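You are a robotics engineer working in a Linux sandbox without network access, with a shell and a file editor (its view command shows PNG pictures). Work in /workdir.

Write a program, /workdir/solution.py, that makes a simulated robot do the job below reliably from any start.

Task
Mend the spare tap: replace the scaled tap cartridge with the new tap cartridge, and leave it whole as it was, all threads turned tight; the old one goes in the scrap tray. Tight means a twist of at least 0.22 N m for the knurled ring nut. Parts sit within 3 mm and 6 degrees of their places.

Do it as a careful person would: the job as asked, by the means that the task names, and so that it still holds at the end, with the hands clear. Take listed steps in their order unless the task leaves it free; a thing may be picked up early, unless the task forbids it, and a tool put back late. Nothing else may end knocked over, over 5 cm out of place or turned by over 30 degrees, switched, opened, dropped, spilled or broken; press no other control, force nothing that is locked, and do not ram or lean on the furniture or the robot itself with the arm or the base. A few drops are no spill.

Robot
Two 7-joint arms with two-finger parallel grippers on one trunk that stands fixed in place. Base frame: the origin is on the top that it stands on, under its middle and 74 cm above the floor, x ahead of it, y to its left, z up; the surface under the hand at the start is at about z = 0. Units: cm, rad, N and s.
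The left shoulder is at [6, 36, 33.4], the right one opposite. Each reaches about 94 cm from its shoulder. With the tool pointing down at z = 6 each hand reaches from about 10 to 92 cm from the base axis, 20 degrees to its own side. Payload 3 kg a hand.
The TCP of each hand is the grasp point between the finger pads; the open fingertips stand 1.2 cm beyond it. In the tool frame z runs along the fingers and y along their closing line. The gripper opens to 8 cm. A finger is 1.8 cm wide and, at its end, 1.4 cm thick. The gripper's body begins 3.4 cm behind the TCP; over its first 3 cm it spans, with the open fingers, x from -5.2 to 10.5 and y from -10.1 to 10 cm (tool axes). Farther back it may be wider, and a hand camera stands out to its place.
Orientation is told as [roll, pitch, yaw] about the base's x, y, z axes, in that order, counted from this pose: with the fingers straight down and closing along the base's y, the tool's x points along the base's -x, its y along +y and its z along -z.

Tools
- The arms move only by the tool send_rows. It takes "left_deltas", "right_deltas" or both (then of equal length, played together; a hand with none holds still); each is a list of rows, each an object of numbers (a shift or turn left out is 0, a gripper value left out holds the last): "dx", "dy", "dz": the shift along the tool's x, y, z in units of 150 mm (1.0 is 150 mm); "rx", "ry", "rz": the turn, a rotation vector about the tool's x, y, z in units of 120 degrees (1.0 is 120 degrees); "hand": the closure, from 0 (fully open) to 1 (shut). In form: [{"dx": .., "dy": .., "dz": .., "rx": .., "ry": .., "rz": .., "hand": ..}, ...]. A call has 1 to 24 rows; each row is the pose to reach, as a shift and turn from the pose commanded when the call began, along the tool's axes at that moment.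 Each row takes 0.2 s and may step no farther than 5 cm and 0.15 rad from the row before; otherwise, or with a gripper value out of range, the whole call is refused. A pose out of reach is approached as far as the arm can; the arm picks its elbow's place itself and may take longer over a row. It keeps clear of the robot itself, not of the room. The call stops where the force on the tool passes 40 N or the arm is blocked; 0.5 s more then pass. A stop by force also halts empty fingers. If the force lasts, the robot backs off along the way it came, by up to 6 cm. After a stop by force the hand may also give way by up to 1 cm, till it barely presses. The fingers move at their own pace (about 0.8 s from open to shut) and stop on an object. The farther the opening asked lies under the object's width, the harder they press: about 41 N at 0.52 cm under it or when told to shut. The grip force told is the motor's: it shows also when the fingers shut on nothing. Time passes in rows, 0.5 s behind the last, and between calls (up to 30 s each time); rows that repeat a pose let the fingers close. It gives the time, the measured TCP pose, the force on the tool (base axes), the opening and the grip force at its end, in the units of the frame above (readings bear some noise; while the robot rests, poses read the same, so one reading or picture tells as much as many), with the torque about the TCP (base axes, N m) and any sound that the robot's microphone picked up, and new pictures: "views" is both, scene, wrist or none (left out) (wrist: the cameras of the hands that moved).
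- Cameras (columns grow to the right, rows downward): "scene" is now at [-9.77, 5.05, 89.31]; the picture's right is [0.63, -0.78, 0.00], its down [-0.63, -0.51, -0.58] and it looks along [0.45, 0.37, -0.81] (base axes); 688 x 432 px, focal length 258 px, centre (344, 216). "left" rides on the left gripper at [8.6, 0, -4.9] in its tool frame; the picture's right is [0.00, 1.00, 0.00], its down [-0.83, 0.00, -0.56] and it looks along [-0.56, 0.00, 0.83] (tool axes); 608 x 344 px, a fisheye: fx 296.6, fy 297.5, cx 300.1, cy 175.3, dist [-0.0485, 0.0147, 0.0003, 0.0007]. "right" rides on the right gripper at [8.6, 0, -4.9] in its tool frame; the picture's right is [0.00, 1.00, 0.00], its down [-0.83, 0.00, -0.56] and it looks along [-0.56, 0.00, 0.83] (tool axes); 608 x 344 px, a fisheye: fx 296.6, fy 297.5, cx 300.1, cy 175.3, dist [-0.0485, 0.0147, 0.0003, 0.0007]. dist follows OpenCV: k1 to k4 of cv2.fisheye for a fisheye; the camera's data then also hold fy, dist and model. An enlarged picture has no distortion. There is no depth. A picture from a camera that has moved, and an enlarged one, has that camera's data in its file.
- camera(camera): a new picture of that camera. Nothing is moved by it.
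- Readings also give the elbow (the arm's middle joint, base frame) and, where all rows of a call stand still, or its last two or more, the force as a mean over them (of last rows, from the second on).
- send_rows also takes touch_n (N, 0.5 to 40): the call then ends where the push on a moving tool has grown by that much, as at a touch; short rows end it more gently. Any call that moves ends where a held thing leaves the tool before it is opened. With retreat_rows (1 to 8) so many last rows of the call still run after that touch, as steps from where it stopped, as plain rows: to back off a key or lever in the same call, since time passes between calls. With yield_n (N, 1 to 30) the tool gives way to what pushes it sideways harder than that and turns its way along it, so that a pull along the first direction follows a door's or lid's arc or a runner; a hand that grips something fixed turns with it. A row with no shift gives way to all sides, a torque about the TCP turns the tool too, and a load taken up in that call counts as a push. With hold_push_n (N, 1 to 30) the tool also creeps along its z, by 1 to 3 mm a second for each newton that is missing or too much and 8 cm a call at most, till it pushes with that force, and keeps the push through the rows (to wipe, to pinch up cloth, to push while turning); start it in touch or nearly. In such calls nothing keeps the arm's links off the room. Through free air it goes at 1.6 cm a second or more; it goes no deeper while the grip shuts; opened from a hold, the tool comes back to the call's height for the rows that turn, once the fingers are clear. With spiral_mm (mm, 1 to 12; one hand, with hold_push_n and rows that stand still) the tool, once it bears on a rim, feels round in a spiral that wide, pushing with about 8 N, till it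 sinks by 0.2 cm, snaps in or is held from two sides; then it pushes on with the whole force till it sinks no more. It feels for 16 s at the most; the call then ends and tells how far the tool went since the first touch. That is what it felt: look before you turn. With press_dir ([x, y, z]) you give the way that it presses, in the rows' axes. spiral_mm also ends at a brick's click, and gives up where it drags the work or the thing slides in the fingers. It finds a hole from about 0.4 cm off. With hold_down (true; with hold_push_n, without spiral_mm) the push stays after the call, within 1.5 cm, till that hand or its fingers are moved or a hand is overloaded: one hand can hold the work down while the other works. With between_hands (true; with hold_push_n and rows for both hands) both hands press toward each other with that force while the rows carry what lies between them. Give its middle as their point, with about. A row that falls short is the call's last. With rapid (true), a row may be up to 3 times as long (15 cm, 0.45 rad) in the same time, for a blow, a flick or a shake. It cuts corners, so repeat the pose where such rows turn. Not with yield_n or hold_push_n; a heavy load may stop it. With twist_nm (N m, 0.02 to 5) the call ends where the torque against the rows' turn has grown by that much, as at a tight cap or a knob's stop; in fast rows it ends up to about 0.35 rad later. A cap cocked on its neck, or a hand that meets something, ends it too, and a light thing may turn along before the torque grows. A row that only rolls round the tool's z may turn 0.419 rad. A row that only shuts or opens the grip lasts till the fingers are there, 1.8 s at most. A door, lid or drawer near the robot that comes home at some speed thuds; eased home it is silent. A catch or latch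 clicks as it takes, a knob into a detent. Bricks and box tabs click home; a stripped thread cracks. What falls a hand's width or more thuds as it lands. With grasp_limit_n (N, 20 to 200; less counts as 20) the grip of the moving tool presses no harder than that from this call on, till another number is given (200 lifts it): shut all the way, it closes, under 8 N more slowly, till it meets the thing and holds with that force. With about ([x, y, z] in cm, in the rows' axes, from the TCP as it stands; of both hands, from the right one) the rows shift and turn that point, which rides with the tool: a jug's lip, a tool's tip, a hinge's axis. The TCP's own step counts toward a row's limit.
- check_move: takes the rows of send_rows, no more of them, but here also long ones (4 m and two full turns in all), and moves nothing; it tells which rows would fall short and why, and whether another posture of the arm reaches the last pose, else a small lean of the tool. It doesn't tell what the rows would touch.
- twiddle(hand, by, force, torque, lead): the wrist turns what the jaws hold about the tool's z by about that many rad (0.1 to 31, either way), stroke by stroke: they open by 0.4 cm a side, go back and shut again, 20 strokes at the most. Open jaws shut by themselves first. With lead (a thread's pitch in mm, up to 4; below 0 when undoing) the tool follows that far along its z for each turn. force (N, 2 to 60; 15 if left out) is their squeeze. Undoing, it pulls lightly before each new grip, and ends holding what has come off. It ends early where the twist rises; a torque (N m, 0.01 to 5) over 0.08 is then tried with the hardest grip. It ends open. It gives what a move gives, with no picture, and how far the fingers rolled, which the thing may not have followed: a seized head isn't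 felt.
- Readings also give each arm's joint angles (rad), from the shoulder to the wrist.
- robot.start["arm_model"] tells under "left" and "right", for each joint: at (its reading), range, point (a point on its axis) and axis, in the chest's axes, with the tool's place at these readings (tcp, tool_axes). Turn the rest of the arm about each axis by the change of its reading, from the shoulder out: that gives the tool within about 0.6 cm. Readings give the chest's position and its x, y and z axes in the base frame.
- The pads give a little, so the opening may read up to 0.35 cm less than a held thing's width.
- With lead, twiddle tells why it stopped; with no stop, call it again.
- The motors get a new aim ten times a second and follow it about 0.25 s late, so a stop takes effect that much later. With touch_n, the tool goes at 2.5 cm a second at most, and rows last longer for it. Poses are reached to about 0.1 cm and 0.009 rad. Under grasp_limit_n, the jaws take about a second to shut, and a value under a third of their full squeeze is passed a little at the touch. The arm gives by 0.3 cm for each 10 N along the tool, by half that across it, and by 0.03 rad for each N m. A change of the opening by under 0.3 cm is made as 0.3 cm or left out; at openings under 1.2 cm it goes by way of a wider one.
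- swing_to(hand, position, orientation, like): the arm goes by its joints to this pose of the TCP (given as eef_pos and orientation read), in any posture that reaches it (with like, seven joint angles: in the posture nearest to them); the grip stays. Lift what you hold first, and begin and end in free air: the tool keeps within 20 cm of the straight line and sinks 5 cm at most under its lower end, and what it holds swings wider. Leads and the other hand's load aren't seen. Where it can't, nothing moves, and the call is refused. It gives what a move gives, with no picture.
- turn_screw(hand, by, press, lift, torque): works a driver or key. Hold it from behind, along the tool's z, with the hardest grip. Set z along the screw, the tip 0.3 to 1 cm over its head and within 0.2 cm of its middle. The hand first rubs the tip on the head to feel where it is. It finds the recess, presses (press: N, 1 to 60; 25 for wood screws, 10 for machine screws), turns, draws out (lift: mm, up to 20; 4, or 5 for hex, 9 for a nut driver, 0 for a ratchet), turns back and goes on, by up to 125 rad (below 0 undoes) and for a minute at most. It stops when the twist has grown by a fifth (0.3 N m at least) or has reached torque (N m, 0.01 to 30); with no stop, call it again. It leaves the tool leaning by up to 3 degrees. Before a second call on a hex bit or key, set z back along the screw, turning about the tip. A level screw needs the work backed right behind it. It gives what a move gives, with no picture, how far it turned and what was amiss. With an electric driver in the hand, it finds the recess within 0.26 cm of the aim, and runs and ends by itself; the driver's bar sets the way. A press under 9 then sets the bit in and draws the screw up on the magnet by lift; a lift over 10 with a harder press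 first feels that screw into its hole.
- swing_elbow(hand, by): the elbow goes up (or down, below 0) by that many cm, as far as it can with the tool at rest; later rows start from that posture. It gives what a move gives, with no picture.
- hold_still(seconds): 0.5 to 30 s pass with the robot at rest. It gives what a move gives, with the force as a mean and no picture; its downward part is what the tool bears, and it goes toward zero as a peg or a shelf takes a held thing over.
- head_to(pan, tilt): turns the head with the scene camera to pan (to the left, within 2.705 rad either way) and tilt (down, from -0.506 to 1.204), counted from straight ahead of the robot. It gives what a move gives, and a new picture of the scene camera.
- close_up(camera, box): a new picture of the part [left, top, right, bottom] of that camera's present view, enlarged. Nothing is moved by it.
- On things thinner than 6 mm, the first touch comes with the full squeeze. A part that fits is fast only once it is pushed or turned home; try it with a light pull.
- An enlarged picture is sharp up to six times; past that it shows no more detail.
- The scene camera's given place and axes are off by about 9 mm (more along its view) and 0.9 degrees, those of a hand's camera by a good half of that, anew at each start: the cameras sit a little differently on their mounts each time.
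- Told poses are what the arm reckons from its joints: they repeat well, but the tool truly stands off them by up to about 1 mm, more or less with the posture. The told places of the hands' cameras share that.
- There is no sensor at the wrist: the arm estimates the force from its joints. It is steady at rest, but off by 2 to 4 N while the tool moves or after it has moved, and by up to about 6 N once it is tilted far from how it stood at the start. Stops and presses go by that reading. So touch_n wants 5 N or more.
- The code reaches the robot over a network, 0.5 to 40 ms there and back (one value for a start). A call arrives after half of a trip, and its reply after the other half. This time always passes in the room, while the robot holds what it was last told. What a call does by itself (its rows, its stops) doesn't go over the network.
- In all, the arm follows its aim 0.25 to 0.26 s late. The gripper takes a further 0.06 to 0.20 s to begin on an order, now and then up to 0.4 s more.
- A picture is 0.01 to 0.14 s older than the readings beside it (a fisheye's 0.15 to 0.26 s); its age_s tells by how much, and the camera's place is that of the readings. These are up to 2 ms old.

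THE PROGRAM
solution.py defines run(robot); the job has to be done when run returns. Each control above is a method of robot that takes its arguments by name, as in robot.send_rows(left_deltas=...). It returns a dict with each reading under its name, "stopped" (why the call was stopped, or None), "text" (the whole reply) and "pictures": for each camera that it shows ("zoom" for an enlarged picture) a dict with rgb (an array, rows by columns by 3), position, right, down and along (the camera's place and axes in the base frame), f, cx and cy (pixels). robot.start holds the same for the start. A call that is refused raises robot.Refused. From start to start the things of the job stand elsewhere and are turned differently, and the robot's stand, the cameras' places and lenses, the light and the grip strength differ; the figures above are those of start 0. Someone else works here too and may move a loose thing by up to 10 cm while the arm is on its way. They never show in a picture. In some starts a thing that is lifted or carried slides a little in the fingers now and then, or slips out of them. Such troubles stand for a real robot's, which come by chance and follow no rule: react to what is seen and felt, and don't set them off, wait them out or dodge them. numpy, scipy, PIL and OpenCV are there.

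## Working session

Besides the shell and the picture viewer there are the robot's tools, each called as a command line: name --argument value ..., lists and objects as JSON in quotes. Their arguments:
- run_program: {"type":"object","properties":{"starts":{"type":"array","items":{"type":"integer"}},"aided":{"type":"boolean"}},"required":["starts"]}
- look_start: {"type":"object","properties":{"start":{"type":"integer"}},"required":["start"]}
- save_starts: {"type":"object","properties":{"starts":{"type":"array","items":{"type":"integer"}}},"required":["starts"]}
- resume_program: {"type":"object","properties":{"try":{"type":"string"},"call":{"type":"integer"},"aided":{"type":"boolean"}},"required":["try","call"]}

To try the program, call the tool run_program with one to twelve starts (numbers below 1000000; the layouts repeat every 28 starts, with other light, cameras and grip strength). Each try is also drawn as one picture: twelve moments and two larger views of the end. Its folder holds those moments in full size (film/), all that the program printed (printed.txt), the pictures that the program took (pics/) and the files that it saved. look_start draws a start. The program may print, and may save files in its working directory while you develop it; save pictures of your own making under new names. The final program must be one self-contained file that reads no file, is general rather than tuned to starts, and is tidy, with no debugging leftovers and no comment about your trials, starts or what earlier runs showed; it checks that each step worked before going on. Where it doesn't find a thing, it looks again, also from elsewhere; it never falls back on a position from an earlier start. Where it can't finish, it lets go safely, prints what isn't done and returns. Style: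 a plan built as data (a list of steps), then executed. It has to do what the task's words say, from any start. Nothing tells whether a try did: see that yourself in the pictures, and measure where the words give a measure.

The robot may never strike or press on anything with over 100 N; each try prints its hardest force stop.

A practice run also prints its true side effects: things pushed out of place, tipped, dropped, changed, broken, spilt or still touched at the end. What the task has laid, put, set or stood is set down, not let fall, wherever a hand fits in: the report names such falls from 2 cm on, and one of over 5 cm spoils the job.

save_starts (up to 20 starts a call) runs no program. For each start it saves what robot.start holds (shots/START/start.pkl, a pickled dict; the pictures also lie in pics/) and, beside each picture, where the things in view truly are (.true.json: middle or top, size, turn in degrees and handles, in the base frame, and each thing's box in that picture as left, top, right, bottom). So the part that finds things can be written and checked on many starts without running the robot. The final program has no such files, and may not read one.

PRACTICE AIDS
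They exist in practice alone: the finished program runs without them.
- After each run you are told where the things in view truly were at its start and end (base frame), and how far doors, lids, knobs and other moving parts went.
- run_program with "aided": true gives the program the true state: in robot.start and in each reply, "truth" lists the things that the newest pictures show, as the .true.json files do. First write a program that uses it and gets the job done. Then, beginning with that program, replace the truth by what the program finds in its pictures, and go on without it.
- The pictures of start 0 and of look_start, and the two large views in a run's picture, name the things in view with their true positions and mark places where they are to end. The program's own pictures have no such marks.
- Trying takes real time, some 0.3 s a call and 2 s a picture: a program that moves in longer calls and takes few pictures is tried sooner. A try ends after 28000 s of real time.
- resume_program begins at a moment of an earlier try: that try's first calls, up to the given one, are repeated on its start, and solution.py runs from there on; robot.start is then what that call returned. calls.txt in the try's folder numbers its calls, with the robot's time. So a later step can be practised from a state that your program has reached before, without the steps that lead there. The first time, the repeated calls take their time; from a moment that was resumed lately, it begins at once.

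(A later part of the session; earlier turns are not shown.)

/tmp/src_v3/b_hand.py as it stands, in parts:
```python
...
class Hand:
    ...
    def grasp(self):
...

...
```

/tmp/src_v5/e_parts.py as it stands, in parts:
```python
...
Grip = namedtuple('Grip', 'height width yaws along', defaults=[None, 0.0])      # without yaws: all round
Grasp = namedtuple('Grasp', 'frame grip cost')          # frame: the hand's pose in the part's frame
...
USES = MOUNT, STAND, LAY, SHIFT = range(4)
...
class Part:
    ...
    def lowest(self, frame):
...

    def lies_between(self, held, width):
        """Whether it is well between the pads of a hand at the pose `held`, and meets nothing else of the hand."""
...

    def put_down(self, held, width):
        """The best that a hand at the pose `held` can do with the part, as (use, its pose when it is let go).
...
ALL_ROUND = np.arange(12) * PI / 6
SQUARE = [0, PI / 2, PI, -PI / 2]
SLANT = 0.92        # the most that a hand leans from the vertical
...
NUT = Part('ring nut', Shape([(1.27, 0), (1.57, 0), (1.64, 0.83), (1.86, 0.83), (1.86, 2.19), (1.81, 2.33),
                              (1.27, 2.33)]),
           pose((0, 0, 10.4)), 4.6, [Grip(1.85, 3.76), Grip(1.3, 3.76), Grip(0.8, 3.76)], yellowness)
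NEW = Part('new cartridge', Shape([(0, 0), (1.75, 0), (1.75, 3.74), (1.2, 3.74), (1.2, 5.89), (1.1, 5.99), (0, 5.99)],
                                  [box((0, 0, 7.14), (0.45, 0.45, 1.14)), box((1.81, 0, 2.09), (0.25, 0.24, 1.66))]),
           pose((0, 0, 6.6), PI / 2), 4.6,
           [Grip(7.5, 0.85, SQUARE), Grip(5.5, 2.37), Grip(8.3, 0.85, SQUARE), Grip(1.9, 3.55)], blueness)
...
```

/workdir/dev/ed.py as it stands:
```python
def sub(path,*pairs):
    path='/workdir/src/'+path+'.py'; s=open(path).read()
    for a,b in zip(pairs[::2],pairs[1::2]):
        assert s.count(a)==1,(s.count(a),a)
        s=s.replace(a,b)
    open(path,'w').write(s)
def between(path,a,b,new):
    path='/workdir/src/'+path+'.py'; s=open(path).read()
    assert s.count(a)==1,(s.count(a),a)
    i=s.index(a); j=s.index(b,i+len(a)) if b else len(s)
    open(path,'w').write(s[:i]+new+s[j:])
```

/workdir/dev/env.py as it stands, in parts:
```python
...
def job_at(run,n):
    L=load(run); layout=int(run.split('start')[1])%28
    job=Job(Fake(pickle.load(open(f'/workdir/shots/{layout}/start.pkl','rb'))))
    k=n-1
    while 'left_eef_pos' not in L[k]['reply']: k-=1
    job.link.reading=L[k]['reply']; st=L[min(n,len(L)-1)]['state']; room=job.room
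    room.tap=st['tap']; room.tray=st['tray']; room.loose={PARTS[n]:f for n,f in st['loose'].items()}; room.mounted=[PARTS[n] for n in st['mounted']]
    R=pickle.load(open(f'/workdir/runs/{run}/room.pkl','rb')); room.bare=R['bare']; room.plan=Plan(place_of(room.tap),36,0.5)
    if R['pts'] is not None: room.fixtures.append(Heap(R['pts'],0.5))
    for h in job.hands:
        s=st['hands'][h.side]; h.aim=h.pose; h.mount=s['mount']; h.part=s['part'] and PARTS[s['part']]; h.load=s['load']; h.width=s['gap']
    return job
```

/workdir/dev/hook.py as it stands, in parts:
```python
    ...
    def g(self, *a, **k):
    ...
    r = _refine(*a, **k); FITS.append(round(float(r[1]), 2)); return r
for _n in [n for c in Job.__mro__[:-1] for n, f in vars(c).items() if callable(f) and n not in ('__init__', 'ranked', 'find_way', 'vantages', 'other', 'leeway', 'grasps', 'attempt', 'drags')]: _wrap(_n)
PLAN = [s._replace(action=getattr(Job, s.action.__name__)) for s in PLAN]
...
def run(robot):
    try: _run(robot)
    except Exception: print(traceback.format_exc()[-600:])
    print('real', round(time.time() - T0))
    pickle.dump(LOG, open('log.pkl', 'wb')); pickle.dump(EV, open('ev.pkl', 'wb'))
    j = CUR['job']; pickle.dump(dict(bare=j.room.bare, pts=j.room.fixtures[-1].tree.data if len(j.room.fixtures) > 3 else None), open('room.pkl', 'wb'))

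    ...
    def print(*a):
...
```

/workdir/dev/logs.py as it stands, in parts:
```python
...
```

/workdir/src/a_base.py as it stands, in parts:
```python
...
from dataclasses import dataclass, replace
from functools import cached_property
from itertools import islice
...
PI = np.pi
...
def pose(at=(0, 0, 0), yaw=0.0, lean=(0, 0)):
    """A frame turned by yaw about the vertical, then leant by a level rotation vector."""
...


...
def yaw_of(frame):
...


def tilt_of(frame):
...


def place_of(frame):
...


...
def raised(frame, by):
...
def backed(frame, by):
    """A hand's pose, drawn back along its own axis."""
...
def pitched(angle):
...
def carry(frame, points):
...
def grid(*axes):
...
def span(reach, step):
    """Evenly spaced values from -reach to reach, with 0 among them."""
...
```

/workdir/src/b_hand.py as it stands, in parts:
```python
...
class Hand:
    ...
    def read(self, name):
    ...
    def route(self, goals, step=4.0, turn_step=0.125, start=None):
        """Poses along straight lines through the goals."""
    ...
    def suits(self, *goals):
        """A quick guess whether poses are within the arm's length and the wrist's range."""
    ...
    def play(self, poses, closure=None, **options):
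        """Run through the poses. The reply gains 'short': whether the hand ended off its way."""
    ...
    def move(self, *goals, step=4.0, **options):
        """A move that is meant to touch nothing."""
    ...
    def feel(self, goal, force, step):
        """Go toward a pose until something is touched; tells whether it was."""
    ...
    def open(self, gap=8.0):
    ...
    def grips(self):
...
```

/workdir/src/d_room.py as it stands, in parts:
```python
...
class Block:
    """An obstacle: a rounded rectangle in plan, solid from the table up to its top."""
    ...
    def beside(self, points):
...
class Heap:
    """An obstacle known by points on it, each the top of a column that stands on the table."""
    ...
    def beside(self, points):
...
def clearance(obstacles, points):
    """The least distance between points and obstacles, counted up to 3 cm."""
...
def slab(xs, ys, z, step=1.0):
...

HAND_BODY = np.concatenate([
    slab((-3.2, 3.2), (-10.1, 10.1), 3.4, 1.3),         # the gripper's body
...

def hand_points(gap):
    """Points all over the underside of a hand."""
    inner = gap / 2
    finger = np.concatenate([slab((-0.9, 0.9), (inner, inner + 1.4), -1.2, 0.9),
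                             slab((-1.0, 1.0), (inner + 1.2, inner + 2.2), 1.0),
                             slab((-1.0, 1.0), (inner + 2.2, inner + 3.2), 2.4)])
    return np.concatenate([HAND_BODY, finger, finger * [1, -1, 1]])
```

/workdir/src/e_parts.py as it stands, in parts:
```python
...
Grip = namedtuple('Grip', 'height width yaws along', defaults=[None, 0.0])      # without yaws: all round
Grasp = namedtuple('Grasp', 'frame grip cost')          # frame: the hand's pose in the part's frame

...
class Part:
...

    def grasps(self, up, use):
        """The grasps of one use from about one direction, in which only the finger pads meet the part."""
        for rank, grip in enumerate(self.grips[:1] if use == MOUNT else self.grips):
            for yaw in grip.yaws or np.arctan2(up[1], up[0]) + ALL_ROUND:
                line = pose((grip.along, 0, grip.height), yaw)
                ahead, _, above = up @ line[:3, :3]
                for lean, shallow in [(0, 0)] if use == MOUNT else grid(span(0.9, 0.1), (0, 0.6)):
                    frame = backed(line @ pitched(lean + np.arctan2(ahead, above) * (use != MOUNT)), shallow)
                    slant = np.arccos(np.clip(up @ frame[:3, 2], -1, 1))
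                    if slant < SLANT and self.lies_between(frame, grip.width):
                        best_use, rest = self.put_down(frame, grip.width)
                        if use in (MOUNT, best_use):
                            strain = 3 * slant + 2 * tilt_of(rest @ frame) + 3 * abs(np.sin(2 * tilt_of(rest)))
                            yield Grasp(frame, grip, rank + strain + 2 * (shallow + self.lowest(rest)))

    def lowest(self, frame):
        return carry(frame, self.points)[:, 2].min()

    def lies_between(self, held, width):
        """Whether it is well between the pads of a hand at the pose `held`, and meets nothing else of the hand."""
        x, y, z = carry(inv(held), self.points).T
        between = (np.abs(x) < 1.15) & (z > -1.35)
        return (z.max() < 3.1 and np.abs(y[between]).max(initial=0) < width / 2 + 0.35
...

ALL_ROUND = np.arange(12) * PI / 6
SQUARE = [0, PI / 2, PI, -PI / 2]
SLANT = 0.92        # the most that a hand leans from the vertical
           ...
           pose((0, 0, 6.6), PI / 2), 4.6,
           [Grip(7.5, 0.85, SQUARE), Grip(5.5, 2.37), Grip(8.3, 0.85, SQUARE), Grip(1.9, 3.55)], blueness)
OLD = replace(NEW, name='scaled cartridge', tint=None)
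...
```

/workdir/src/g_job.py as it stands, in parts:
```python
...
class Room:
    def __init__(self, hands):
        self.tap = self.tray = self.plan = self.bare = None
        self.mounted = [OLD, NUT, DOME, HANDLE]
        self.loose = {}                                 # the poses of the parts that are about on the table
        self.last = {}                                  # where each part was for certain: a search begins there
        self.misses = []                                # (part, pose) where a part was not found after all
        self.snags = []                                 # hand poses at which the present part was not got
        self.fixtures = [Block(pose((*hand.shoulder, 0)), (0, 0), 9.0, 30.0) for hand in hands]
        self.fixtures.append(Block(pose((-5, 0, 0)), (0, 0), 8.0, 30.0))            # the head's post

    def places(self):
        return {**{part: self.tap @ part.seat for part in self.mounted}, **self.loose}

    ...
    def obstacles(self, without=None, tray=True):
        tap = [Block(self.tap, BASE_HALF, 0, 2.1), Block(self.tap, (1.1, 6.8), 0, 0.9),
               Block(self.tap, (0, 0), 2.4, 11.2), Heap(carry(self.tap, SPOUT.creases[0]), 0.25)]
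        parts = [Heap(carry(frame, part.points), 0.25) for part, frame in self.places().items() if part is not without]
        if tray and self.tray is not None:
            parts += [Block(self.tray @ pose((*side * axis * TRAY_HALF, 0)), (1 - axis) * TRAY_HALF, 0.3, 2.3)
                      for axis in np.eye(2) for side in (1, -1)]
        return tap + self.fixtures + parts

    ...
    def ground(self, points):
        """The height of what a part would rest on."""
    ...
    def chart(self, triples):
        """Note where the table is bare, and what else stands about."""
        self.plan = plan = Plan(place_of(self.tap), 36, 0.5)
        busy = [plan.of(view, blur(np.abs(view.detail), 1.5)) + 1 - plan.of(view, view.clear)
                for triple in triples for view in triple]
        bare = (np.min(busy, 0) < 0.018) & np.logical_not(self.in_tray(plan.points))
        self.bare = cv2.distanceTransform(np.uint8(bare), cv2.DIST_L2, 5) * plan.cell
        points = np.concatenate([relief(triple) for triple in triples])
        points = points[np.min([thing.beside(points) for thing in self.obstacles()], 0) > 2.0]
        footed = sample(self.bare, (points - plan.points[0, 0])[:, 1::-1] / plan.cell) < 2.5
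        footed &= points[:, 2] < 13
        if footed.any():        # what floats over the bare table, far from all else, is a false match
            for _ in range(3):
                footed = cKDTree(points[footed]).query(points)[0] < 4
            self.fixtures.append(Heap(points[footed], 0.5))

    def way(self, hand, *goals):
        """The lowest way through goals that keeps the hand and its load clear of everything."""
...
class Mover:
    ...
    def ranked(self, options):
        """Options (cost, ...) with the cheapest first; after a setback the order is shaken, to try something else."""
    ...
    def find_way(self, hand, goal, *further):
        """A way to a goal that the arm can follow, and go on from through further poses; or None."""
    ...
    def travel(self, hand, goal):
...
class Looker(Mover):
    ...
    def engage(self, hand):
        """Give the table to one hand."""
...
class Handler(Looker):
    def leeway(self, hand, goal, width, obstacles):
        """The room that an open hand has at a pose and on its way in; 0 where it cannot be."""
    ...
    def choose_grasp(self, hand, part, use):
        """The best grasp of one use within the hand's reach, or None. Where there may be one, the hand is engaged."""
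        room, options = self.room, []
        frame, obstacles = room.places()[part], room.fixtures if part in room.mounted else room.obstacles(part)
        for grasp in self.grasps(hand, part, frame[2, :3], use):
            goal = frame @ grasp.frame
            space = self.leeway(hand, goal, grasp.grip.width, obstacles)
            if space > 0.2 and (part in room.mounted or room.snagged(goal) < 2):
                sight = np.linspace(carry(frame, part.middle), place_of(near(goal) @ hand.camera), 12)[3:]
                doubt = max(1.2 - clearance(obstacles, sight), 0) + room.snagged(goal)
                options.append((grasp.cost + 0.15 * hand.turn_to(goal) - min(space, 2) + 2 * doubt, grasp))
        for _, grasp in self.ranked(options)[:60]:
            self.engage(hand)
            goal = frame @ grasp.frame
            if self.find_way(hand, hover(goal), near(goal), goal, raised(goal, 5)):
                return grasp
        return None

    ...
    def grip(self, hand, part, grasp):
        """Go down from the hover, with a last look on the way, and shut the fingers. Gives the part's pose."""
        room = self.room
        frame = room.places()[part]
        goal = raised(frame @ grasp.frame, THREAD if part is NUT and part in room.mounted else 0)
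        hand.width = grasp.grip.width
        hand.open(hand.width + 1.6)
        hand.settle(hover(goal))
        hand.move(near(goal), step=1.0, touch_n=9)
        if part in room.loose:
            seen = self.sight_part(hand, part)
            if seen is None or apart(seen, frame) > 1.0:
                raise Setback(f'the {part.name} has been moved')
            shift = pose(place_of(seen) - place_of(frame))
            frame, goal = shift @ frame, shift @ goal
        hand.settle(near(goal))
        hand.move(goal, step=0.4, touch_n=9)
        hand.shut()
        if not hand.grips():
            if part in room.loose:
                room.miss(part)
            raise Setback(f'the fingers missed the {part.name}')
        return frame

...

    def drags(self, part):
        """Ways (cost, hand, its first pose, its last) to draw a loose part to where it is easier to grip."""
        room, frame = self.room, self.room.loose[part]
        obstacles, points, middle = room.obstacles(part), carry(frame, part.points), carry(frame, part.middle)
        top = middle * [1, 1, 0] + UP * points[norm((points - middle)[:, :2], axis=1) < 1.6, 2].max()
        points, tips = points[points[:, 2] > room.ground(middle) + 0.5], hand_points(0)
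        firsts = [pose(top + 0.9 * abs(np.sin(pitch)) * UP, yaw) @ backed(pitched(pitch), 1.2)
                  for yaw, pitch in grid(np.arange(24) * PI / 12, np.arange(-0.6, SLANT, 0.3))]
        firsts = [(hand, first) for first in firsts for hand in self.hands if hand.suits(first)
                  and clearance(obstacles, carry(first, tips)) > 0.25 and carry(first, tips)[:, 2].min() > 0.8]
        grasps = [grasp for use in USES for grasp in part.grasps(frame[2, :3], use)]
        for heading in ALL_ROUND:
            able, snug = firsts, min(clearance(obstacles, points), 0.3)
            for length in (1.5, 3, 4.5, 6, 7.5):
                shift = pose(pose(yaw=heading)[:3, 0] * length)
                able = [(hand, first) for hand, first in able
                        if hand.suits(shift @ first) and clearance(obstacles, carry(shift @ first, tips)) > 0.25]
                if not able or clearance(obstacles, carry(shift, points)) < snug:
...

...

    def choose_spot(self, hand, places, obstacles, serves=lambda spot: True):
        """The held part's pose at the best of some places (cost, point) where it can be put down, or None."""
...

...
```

```bash
cd /workdir && cp -r src /tmp/src_v6 && python3 - <<'E'
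exec(open('dev/ed.py').read())
sub('a_base','from functools import cached_property','from functools import cached_property, lru_cache')
between('d_room','HAND_BODY = ','def hand_points','''def plate(radius, z):
    rings = [(r * np.cos(a), r * np.sin(a), z) for r in (radius / 2, radius) for a in span(PI, 2.5 / r)[1:]]
    return np.array(rings)


HAND_BODY = np.concatenate([
    slab((-3.2, 3.2), (-10.1, 10.1), 3.4, 1.3), slab((-3.2, 3.2), (-10.1, 10.1), 6.5, 2.2),     # the gripper's body
    slab((3.2, 5.2), (-2.2, 2.2), 3.4), slab((5.2, 5.2), (-2.2, 2.2), 6.5, 2.2),                # the box on its back
    slab((-11.5, -3.2), (-2.2, 2.2), 3.6, 1.3), slab((-11.5, -7.0), (-2.2, 2.2), 7.0, 2.3),     # the camera
    plate(7.0, 11.0), plate(7.0, 15.0), plate(7.5, 19.0)])                                      # the wrist


''')
sub('e_parts',"Grasp = namedtuple('Grasp', 'frame grip cost')          # frame:","Grasp = namedtuple('Grasp', 'frame grip use cost')      # frame:",
"Grip(8.3, 0.85, SQUARE), Grip(1.9, 3.55)], blueness)","Grip(8.3, 0.85, SQUARE), Grip(2.3, 3.55), Grip(0.9, 3.55)],\n           blueness)",
"ALL_ROUND = np.arange(12) * PI / 6\n","ALL_ROUND, FINE_ROUND = np.arange(12) * PI / 6, np.arange(24) * PI / 12\n")
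between('e_parts','    def grasps(self, up, use):','    def lowest','''    def grasps(self, up, use):
        """The grasps of one use from about one direction, in which only the finger pads meet the part."""
        return [grasp for grasp in self.all_grasps(tuple(np.round(up, 2)), use == MOUNT) if grasp.use == use]

    @lru_cache(maxsize=32)
    def all_grasps(self, up, square):
        grasps = []
        for rank, grip in enumerate(self.grips[:1] if square else self.grips):
            for yaw in grip.yaws or np.arctan2(up[1], up[0]) + FINE_ROUND:
                line = pose((grip.along, 0, grip.height), yaw)
                ahead, _, above = up @ line[:3, :3]
                for lean, shallow in [(0, 0)] if square else grid(np.arctan2(ahead, above) + span(0.9, 0.1), (0, 0.6)):
                    frame = backed(line @ pitched(lean), shallow)
                    slant = np.arccos(np.clip(up @ frame[:3, 2], -1, 1))
                    if slant < SLANT and self.lies_between(frame, grip.width):
                        use, rest = self.put_down(frame, grip.width)
                        strain = 3 * slant + 2 * tilt_of(rest @ frame) + 3 * abs(np.sin(2 * tilt_of(rest)))
                        cost = rank + strain + 2 * (shallow + self.lowest(rest))
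                        grasps.append(Grasp(frame, grip, MOUNT if square else use, cost))
        return grasps

''')
sub('d_room','def hand_points(gap):','@lru_cache(maxsize=64)\ndef hand_points(gap):')
between('g_job','''        self.fixtures = [Block(pose((*hand.shoulder''','''    def places(self)''','''        self.clutter = []                               # what else stands about
        self.robot = [Block(pose((*centre, 0)), (0, 0), radius - thinner, top)      # the arms' feet and the head's post
                      for centre, radius in [(hand.shoulder, 9.0) for hand in hands] + [((-5, 0), 6.5)]
                      for thinner, top in ((0, 7.0), (2.3, 30.0))]

''')
sub('g_job','return tap + self.fixtures + parts','return tap + self.robot + self.clutter + parts',
'self.fixtures.append(Heap(points[footed], 0.5))','self.clutter = [Heap(points[footed], 0.5)]',
'''        frame, obstacles = room.places()[part], room.fixtures if part in room.mounted else room.obstacles(part)''',
'''        frame = room.places()[part]
        obstacles = room.robot + room.clutter if part in room.mounted else room.obstacles(part)''')
between('g_job','    def drags(self, part):','    def choose_spot','''    def presses(self, part, obstacles):
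        """Ways (cost, hand, gap, pose) to rest the shut fingertips, or one of the open ones, on a loose part."""
        frame = self.room.loose[part]
        points = carry(frame, part.points)
        for _ in range(2000):
            along, yaw, pitch = self.dice.uniform([0.2, -PI, -0.7], [1, PI, SLANT])
            side, top = self.dice.integers(-1, 2), carry(frame, along * part.middle)
            top[2] = points[norm((points - top)[:, :2], axis=1) < 1.6, 2].max() + 0.9 * abs(np.sin(pitch))
            first = pose(top, yaw) @ pitched(pitch) @ pose((0, 4.7 * side, 1.2))
            body = carry(raised(first, -0.4), hand_points(8 * abs(side)))
            space = min(clearance(obstacles, body), body[:, 2].min()) if body[:, 2].min() > 0.5 else 0
            if space > 0.2:
                cost = 0.7 * abs(pitch) + 0.5 * abs(side) - min(space, 2)
                yield from ((cost, hand, 8 * abs(side), first) for hand in self.hands if hand.suits(first))

    def slides(self, part, obstacles):
        """Straight shifts (cost, shift) of a loose part over the table: cheap if they end where it is easy to grip."""
        frame = self.room.loose[part]
        points, middle = carry(frame, part.points), carry(frame, part.middle)
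        points = points[points[:, 2] > self.room.ground(middle) + 0.5]
        snug = min(clearance(obstacles, points), 0.3)
        grasps = [grasp for use in USES for grasp in part.grasps(frame[2, :3], use)]
        for heading in ALL_ROUND:
            for length in (1.5, 3, 4.5, 6, 7.5):
                shift = pose(yaw=heading)[:3, 0] * length
                if clearance(obstacles, points + shift) < snug:
                    break
                ease = sum(self.leeway(hand, pose(shift) @ frame @ grasp.frame, grasp.grip.width, obstacles) > 0.6
                           for hand in self.hands for grasp in grasps[::len(grasps) // 30 + 1])
                free = min(thing.beside(middle + shift) for thing in obstacles if thing.top > 5)
                yield -np.sqrt(ease) - 0.3 * min(free, 8) - 0.05 * length, shift

    def drags(self, part):
        """Ways (cost, hand, gap, its first pose, its last) to draw a loose part to where it is easier to grip."""
        obstacles = self.room.obstacles(part)
        slides = self.ranked(self.slides(part, obstacles))
        for strain, hand, gap, first in self.ranked(self.presses(part, obstacles))[:80]:
            body = carry(raised(first, -0.4), hand_points(gap))
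            for cost, shift in slides:
                passing = np.concatenate([body + share * shift for share in (0.25, 0.5, 0.75, 1)])
                if hand.suits(pose(shift) @ first) and clearance(obstacles, passing) > 0.2:
                    yield strain + cost, hand, gap, first, pose(shift) @ first
                    break

    def drag_free(self, part):
        """Draw a part that no hand can grip a little way over the table, under a fingertip."""
        room = self.room
        for _, hand, gap, first, last in sorted(self.ranked(self.drags(part))[:50], key=lambda way: way[1] is self.left):
            self.engage(hand)
            if self.find_way(hand, raised(first, 6), first, last, raised(last, 8)):
                self.travel(hand, raised(first, 6))
                hand.open(gap)
                room.last[part] = place_of(room.loose.pop(part))
                push = {'hold_push_n': 6} if hand.feel(raised(first, -0.8), 6, 0.3) else {'touch_n': 10}
                hand.play(hand.route([last @ inv(first) @ hand.aim], 0.4), **push)
                hand.move(raised(hand.aim, 8), step=2.0)
                hand.open()
                return

''')
E
sed -i "s/'attempt', 'drags')/'attempt', 'drags', 'presses', 'slides')/; s/pts=j.room.fixtures\[-1\].tree.data if len(j.room.fixtures) > 3 else None/pts=j.room.clutter[0].tree.data if j.room.clutter else None/" dev/hook.py
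sed -i "s/room.fixtures.append(Heap(R\['pts'\],0.5))/room.clutter=[Heap(R['pts'],0.5)]/" dev/env.py
cat > /tmp/t.py <<'E'
exec(open('/workdir/dev/env.py').read())
import time
for run,n,part in (('032_start73',403,NUT),('032_start76',237,NEW)):
    job=job_at(run,n); room=job.room; f=room.loose[part]; ob=room.obstacles(part); t=time.time()
    for hand in job.hands:
        for use in USES:
            G=job.grasps(hand,part,f[2,:3],use); S=[job.leeway(hand,f@g.frame,g.grip.width,ob) for g in G]
            if G: print(hand.side,use,len(G),sum(s>0.2 for s in S),round(max(S),2),end=' | ')
    print(round(time.time()-t,1)); t=time.time()
    D=sorted(job.drags(part),key=lambda d:d[0]); print(len(D),round(time.time()-t,1))
    for c,h,gap,a,b in D[:5]: print('  ',round(c,1),h.side,gap,place_of(a),round(yaw_of(a),1),round(tilt_of(a),2),place_of(b)-place_of(a))
E
python3 /tmp/t.py
```

```text
right 0 24 0 0.01 | right 1 2376 0 0.01 | right 2 192 0 0.0 | right 3 168 0 0.0 | left 0 24 0 0.01 | left 1 2376 0 0.01 | left 2 192 0 0.0 | left 3 168 0 0.0 | 4.4
25 4.9
   -3.2 right 8 [41.01  7.02  3.75] 1.0 0.32 [-6.5   3.75  0.  ]
   -3.2 right 8 [40.56  6.23  3.69] 1.2 0.2 [-6.5   3.75  0.  ]
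   -3.1 right 8 [40.84  6.74  3.56] 1.0 0.04 [-5.2  3.   0. ]
   -3.0 right 8 [40.56  6.26  3.77] 1.2 0.36 [-5.2  3.   0. ]
   -2.9 right 8 [40.61  6.42  3.82] 1.2 0.56 [-5.2  3.   0. ]
right 1 143 0 0.0 | right 2 885 0 0.19 | right 3 16 0 0.0 | left 1 143 0 0.0 | left 2 885 0 0.13 | left 3 16 0 0.0 | 0.8
80 6.7
   -4.1 right 0 [18.86 36.34  4.81] 2.6 0.32 [3.75 6.5  0.  ]
   -3.8 right 0 [19.38 36.1   4.79] 2.7 0.29 [3.  5.2 0. ]
   -3.6 right 0 [18.69 36.74  4.76] -2.5 0.22 [6. 0. 0.]
   -3.6 right 8 [17.72 31.71  4.83] 2.7 0.39 [ 3.75 -6.5   0.  ]
   -3.6 right 8 [18.19 32.19  4.8 ] 3.1 0.27 [3.75 6.5  0.  ]
```

```bash
cd /workdir && ls src dev && wc -l src/*.py && cat src/a_base.py src/c_view.py
```

```text
dev:
aided1.py
bad.py
cal.py
cal2.py
chart.py
collect.py
e1.py
ed.py
elb.py
env.py
err.py
ev.py
feas.py
geo.py
geo2.py
geo3.py
hook.py
keep.py
kin.py
lg.py
lib0.py
logs.py
mk.sh
mont.py
q3.py
seq.py
show.py
slide.py
t_dots.py
t_fit.py
t_fit2.py
t_load.py
t_look.py
t_new.py
t_sight.py
t_sp.py
t_sur.py
t_sur2.py
t_sur3.py
tr.py
tune.py
vis.py
why.py

src:
a_base.py
b_hand.py
c_view.py
d_room.py
e_parts.py
f_find.py
g_job.py
  107 src/a_base.py
  241 src/b_hand.py
  260 src/c_view.py
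   81 src/d_room.py
  145 src/e_parts.py
  186 src/f_find.py
  867 src/g_job.py
 1887 total
"""Mend the spare tap: take off handle, dome and ring nut, swap the cartridge, put all back.

Poses are 4 x 4 matrices in the base frame, in cm. A part's frame has its origin under its axis,
z up and x along its lever or key. A hand's frame has its origin at the TCP, z up toward the wrist,
y along the closing line, and the camera on the side of -x.
"""
import re
from collections import namedtuple
from contextlib import contextmanager, suppress
from dataclasses import dataclass, replace
from functools import cached_property, lru_cache
from itertools import islice

import cv2
import numpy as np
from numpy.linalg import inv, norm
from scipy.optimize import least_squares
from scipy.spatial import cKDTree
from scipy.spatial.transform import Rotation

PI = np.pi
UP = np.array([0.0, 0.0, 1.0])


class Setback(Exception):
    """A step went wrong in a way that a new try may mend."""


class Misheld(Setback):
    """A part lies in the fingers so that it has to be put down and taken anew."""


class Failure(Exception):
    """The job cannot be finished."""


# ---------------------------------------------------------------- poses

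def rotation(vector):
    return Rotation.from_rotvec(vector).as_matrix()


def pose(at=(0, 0, 0), yaw=0.0, lean=(0, 0)):
    """A frame turned by yaw about the vertical, then leant by a level rotation vector."""
    frame = np.eye(4)
    frame[:3, :3] = rotation([lean[0], lean[1], 0]) @ rotation([0, 0, yaw])
    frame[:3, 3] = at
    return frame


def lean_of(frame):
    up = frame[:3, 2]
    side = np.hypot(up[0], up[1])
    if side < 1e-9:
        return np.array([0.0 if up[2] > 0 else PI, 0.0])
    return np.array([-up[1], up[0]]) * np.arctan2(side, up[2]) / side


def yaw_of(frame):
    level = pose(lean=-lean_of(frame)) @ frame
    return np.arctan2(level[1, 0], level[0, 0])


def tilt_of(frame):
    return norm(lean_of(frame))


def place_of(frame):
    return frame[:3, 3]


def apart(one, other):
    """The level distance between two frames."""
    return norm((place_of(one) - place_of(other))[:2])


def raised(frame, by):
    return pose((0, 0, by)) @ frame


def backed(frame, by):
    """A hand's pose, drawn back along its own axis."""
    return frame @ pose((0, 0, by))


def pitched(angle):
    return pose(lean=(0, angle))


def wrap(angle):
    return (angle + PI) % (2 * PI) - PI


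def carry(frame, points):
    return np.asarray(points, float) @ frame[:3, :3].T + frame[:3, 3]


def grid(*axes):
    return np.stack(np.meshgrid(*axes, indexing='ij'), -1).reshape(-1, len(axes))


def span(reach, step):
    """Evenly spaced values from -reach to reach, with 0 among them."""
    count = int(np.ceil(reach / step - 1e-9))
    return np.linspace(-reach, reach, 2 * count + 1)


# ---------------------------------------------------------------- pictures

def told_frame(picture):
    frame = pose(picture['position'])
    axes = np.stack([picture['right'], picture['down'], picture['along']], 1)
    frame[:3, :3] = Rotation.from_matrix(axes).as_matrix()
    return frame


def nudge(change):
    """A frame from a shift and a rotation vector."""
    frame = pose(change[:3])
    frame[:3, :3] = rotation(change[3:])
    return frame


def blur(image, sigma):
    return cv2.GaussianBlur(image, (0, 0), sigma)


def disc(radius):
    size = 2 * int(round(radius)) + 1
    return cv2.getStructuringElement(cv2.MORPH_ELLIPSE, (size, size))


def sample(image, pixels):
    """The image's values at pixels of any array shape; zero outside it."""
    flat = np.asarray(pixels, np.float32).reshape(-1, 2)
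    padded = np.resize(flat, (len(flat) // 2048 + 1, 2048, 2))
    values = cv2.remap(image, padded, None, cv2.INTER_LINEAR).reshape(-1, *image.shape[2:])
    return values[:len(flat)].reshape(*pixels.shape[:-1], *image.shape[2:])


class View:
    """A picture with its camera, and the solids (shape, pose) that the hand carries before it."""

    def __init__(self, picture, mount=np.eye(4), screens=(), cast=(0, 0, 0)):
        self.rgb = np.asarray(picture['rgb'], np.uint8)
        self.told = told_frame(picture)
        self.frame = self.told @ mount
        self.screens, self.cast = list(screens), np.float32(cast)
        self.f = picture['f']
        self.focal = np.array([picture['f'], picture.get('fy', picture['f'])])
        self.centre = np.array([picture['cx'], picture['cy']])
        self.bend = picture['dist'] if picture.get('model') == 'fisheye' else None
        self.fields = {}

    @property
    def eye(self):
        return place_of(self.frame)

    def project(self, points):
        local = (points - self.eye) @ self.frame[:3, :3]
        if self.bend is None:
            return local[..., :2] / np.maximum(local[..., 2:], 1e-3) * self.focal + self.centre
        off = np.hypot(local[..., :1], local[..., 1:2]) + 1e-9
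        angle = np.arctan2(off, local[..., 2:])
        angle = angle * np.polyval([*self.bend[::-1], 1], angle * angle)
        return local[..., :2] * angle / off * self.focal + self.centre

    def shows(self, pixels):
        return np.all((pixels > 3) & (pixels < np.array(self.rgb.shape[1::-1]) - 4), axis=-1)

    def scale_at(self, point):
        """Pixels for each cm at a point."""
        depth = norm(point - self.eye)
        return self.f / (depth if self.bend is not None else max((point - self.eye) @ self.frame[:3, 2], 1.0))

    @cached_property
    def shade(self):
        """Logarithmic colours, in which a shadow changes all channels alike."""
        return np.log(blur(self.rgb.astype(np.float32), 1.0) + 12)

    @cached_property
    def tints(self):
        """The same without the colour cast of camera and light."""
        return self.shade - self.cast

    @cached_property
    def detail(self):
        grey = self.shade.mean(2)
        return grey - blur(grey, 2.5)

    @cached_property
    def clear(self):
        """1 where the picture shows the room, 0 at its dark rim and on the screens."""
        mask = (self.rgb.max(2) > 3).astype(np.uint8)
        mask = cv2.morphologyEx(mask, cv2.MORPH_CLOSE, disc(6))
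        for shape, at in self.screens:
            for piece in shape.pieces:
                corners = self.project(carry(at, piece))
                cv2.fillConvexPoly(mask, cv2.convexHull(np.clip(corners, -3000, 3000).astype(np.int32)), 0)
        return cv2.erode(mask, disc(8), borderValue=0).astype(np.float32)

    def edges(self, sigma=0):
        """Edge strength (0 to 1) times the doubled direction of the edge's normal, spread by sigma pixels."""
        if not self.fields:
            du, dv = (cv2.Sobel(self.shade, cv2.CV_32F, *order, scale=1 / 8) for order in ((1, 0), (0, 1)))
            field = np.dstack([(du * du - dv * dv).sum(2), 2 * (du * dv).sum(2)])
            size = norm(field, axis=2) + 1e-12
            steep = np.sqrt(size)
            crest = (steep / cv2.dilate(steep, disc(2))) ** 4
            floor = max(3.5 * np.median(steep), 0.012)
            self.fields[0] = field * (crest / (size + floor ** 2))[..., None].astype(np.float32)
        if sigma not in self.fields:
            self.fields[sigma] = blur(self.fields[0], sigma) * np.float32(np.hypot(sigma, 0.7) / 0.7)
        return self.fields[sigma]

    def discount(self, solids):
        """Weaken the edges of known solids (shape, pose), so that they are not taken for something else."""
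        weight = np.ones(self.rgb.shape[:2], np.float32)
        for shape, at in solids:
            radius = int(np.ceil(0.17 * self.scale_at(place_of(at))))
            for pixel in self.project(carry(at, shape.outline(self, at, 5000, solids)[0])):
                cv2.circle(weight, np.rint(pixel).astype(int).tolist(), radius, 0.2, -1)
        self.fields = {0: self.edges() * weight[..., None]}


# ---------------------------------------------------------------- shapes, and fitting them to pictures

class Shape:
    """A solid made of a turned profile, (radius, height) from the foot round the outside, and of boxes.

    rings are further level circles, (centre, radius), that show on it.
    """

    CELL = 0.02

    def __init__(self, profile=(), boxes=(), rings=(), step=0.15):
        self.profile = np.array(profile, float).reshape(-1, 2)
        self.boxes = [(frame, inv(frame), np.array(half)) for frame, half in boxes]
        self.section = np.zeros((1, 1), np.uint8)
        points, tangents, rings, self.flanks = [], [], list(rings), np.zeros((0, 4))
        if len(profile):
            self.section = np.zeros((self.profile.max(0)[::-1] / self.CELL + 4).astype(int), np.uint8)
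            cv2.fillPoly(self.section, [np.rint(self.profile / self.CELL + [0, 1]).astype(np.int32)], 1)
            self.section = cv2.erode(self.section, disc(2))
            runs = np.roll(self.profile, -1, 0) - self.profile
            slopes = np.arctan2(runs[:, 1], runs[:, 0])
            for (radius, height), run, slope, before in zip(self.profile, runs, slopes, np.roll(slopes, 1)):
                for part in np.arange(0.5, max(norm(run) / step, 1)) / max(np.ceil(norm(run) / step), 1):
                    self.flanks = np.vstack([self.flanks, [*((radius, height) + part * run), np.sin(slope), -np.cos(slope)]])
                if radius > 0 and abs(wrap(slope - before)) > 0.4:
                    rings.append(((0, 0, height), radius))
        for centre, radius in rings:
            ring = np.exp(2j * PI * np.linspace(0, 1, max(int(2 * PI * radius / step), 20), endpoint=False))
            points.append(np.stack([ring.real, ring.imag, np.zeros(len(ring))], 1) * radius + centre)
            tangents.append(np.stack([-ring.imag, ring.real, np.zeros(len(ring))], 1))
        self.pieces = [np.concatenate(points)] if points else []
        for frame, _, half in self.boxes:
            self.pieces.append(carry(frame, grid(*[(-size, size) for size in half])))
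            for axis in range(3):
                lines = [span(half[k] - step / 2, step) if k == axis else [-half[k], half[k]] for k in range(3)]
                points.append(carry(frame, grid(*lines)))
                tangents.append(np.tile(frame[:3, axis], (len(points[-1]), 1)))
        self.creases = np.concatenate(points), np.concatenate(tangents)
        self.reach = norm(self.creases[0], axis=1).max()

    def holds(self, points):
        cell = np.rint(np.stack([points[..., 2] / self.CELL + 1, np.hypot(points[..., 0], points[..., 1]) / self.CELL]))
        rows, columns = (np.clip(index, 0, size - 1).astype(int) for index, size in zip(cell, self.section.shape))
        inside = self.section[rows, columns] > 0
        for _, back, half in self.boxes:
            inside |= np.all(np.abs(carry(back, points)) < half - 0.02, axis=-1)
        return inside

    def hides(self, points, eye):
        toward = (eye - points) / norm(eye - points, axis=1, keepdims=True)
        nearest = -np.sum(points * toward, 1)
        close = norm(points + nearest[:, None] * toward, axis=1) < self.reach + 0.5
        steps = np.maximum(nearest[close, None] - self.reach, 0) + np.arange(0, 2 * self.reach, 0.17)
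        hidden = np.zeros(len(points), bool)
        hidden[close] = self.holds(points[close, None] + steps[..., None] * toward[close, None]).any(1)
        return hidden

    def outline(self, view, frame, most=1000, screens=()):
        """Points and tangents, in the shape's frame, of the edges that a view would show."""
        eye = carry(inv(frame), view.eye)
        radius, height, out, up = self.flanks[np.abs(self.flanks[:, 2]) > 0.05].T
        cosine = (radius - up * (eye[2] - height) / out) / max(np.hypot(*eye[:2]), 1e-6)
        points, tangents = [self.creases[0]], [self.creases[1]]
        for sign in (1, -1):
            side = np.exp(1j * (np.arctan2(eye[1], eye[0]) + sign * np.arccos(np.clip(cosine, -1, 1))))
            limb = np.stack([radius * side.real, radius * side.imag, height], 1)
            along = np.cross(np.stack([out * side.real, out * side.imag, up], 1), eye - limb)
            points.append(limb[np.abs(cosine) < 1])
            tangents.append((along / norm(along, axis=1, keepdims=True))[np.abs(cosine) < 1])
        points, tangents = np.concatenate(points), np.concatenate(tangents)
        every = max(len(points) // (2 * most), 1)
        points, tangents = points[::every], tangents[::every]
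        ray = (eye - points) / norm(eye - points, axis=1, keepdims=True)
        seen = view.shows(view.project(carry(frame, points))) & (np.abs(np.sum(ray * tangents, 1)) < 0.93)
        for shape, at in [(self, frame), *view.screens, *screens]:
            seen[seen] = ~shape.hides(carry(inv(at) @ frame, points[seen]), carry(inv(at), view.eye))
        return points[seen], tangents[seen]


class Group:
    """Shapes that keep their places in one frame, among other solids (shape, pose) that may hide them."""

    def __init__(self, members, screens=()):
        self.members, self.screens = list(members), list(screens)

    def outline(self, view, frame, most=1000):
        points, tangents = [], []
        for shape, at in self.members:
            others = [(other, frame @ place) for other, place in self.members if other is not shape]
            own, along = shape.outline(view, frame @ at, most, others + self.screens)
            points.append(carry(at, own))
            tangents.append(along @ at[:3, :3].T)
        return np.concatenate(points), np.concatenate(tangents)


def trace(view, frames, points, tangents):
    """Pixels and unit normals of an outline, for one pose or a stack of poses."""
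    turned = np.swapaxes(frames[..., :3, :3], -1, -2)
    placed = points @ turned + frames[..., None, :3, 3]
    pixels = view.project(placed)
    along = view.project(placed + 0.02 * tangents @ turned) - pixels
    return pixels, along[..., ::-1] * [1, -1] / (norm(along, axis=-1, keepdims=True) + 1e-9)


def response(field, pixels, normals):
    """How well the picture's edges at the pixels agree with the normals."""
    value = sample(field, pixels)
    u, v = normals[..., 0], normals[..., 1]
    return np.minimum(value[..., 0] * (u * u - v * v) + value[..., 1] * 2 * u * v, 1.0)


def refine(views, shape, frame, freedom, pivot=None, reach=0.3):
    """Draw a pose onto the pictures' edges; gives it with a score from 0 to 1.

    freedom: how far it may shift along and turn about the axes of pivot (its own frame if left out).
    """
    pivot = frame if pivot is None else pivot
    freedom, change, local = np.array(freedom, float), np.zeros(6), inv(pivot) @ frame
    free = np.flatnonzero(freedom)
    for number, width in enumerate(np.geomspace(reach, 0.02, 9)):
        if number % 3 == 0:
            outlines = [shape.outline(view, frame) for view in views]
        slopes, misses, found = [np.diag(1 / freedom[free])], [-change[free] / freedom[free]], []
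        for view, outline in zip(views, outlines):
            scale = view.scale_at(place_of(frame))
            sigma = max(width * scale, 1.0)
            pixels, normals = trace(view, frame, *outline)
            offsets = span(2.5 * sigma, 0.7)
            agree = response(view.edges(), pixels[:, None] + offsets[:, None] * normals[:, None], normals[:, None])
            agree = np.maximum(agree, 0) * np.exp(-0.5 * (offsets / (1.3 * sigma)) ** 2)
            weight = agree ** 4 + 1e-12
            found.append(agree.max(1))
            trust = found[-1] / (4 * sigma)
            moved = np.stack([pivot @ nudge(change + 1e-3 * np.eye(6)[k]) @ local for k in free])
            slopes.append(trust[:, None] * np.sum((trace(view, moved, *outline)[0] - pixels) * normals, -1).T * 1e3)
            misses.append(trust * (weight @ offsets) / weight.sum(1))
        change[free] += np.linalg.lstsq(np.concatenate(slopes), np.concatenate(misses), rcond=None)[0]
        frame = pivot @ nudge(change) @ local
    found = np.concatenate(found)
    return frame, found.sum() / (len(found) + 15)
```

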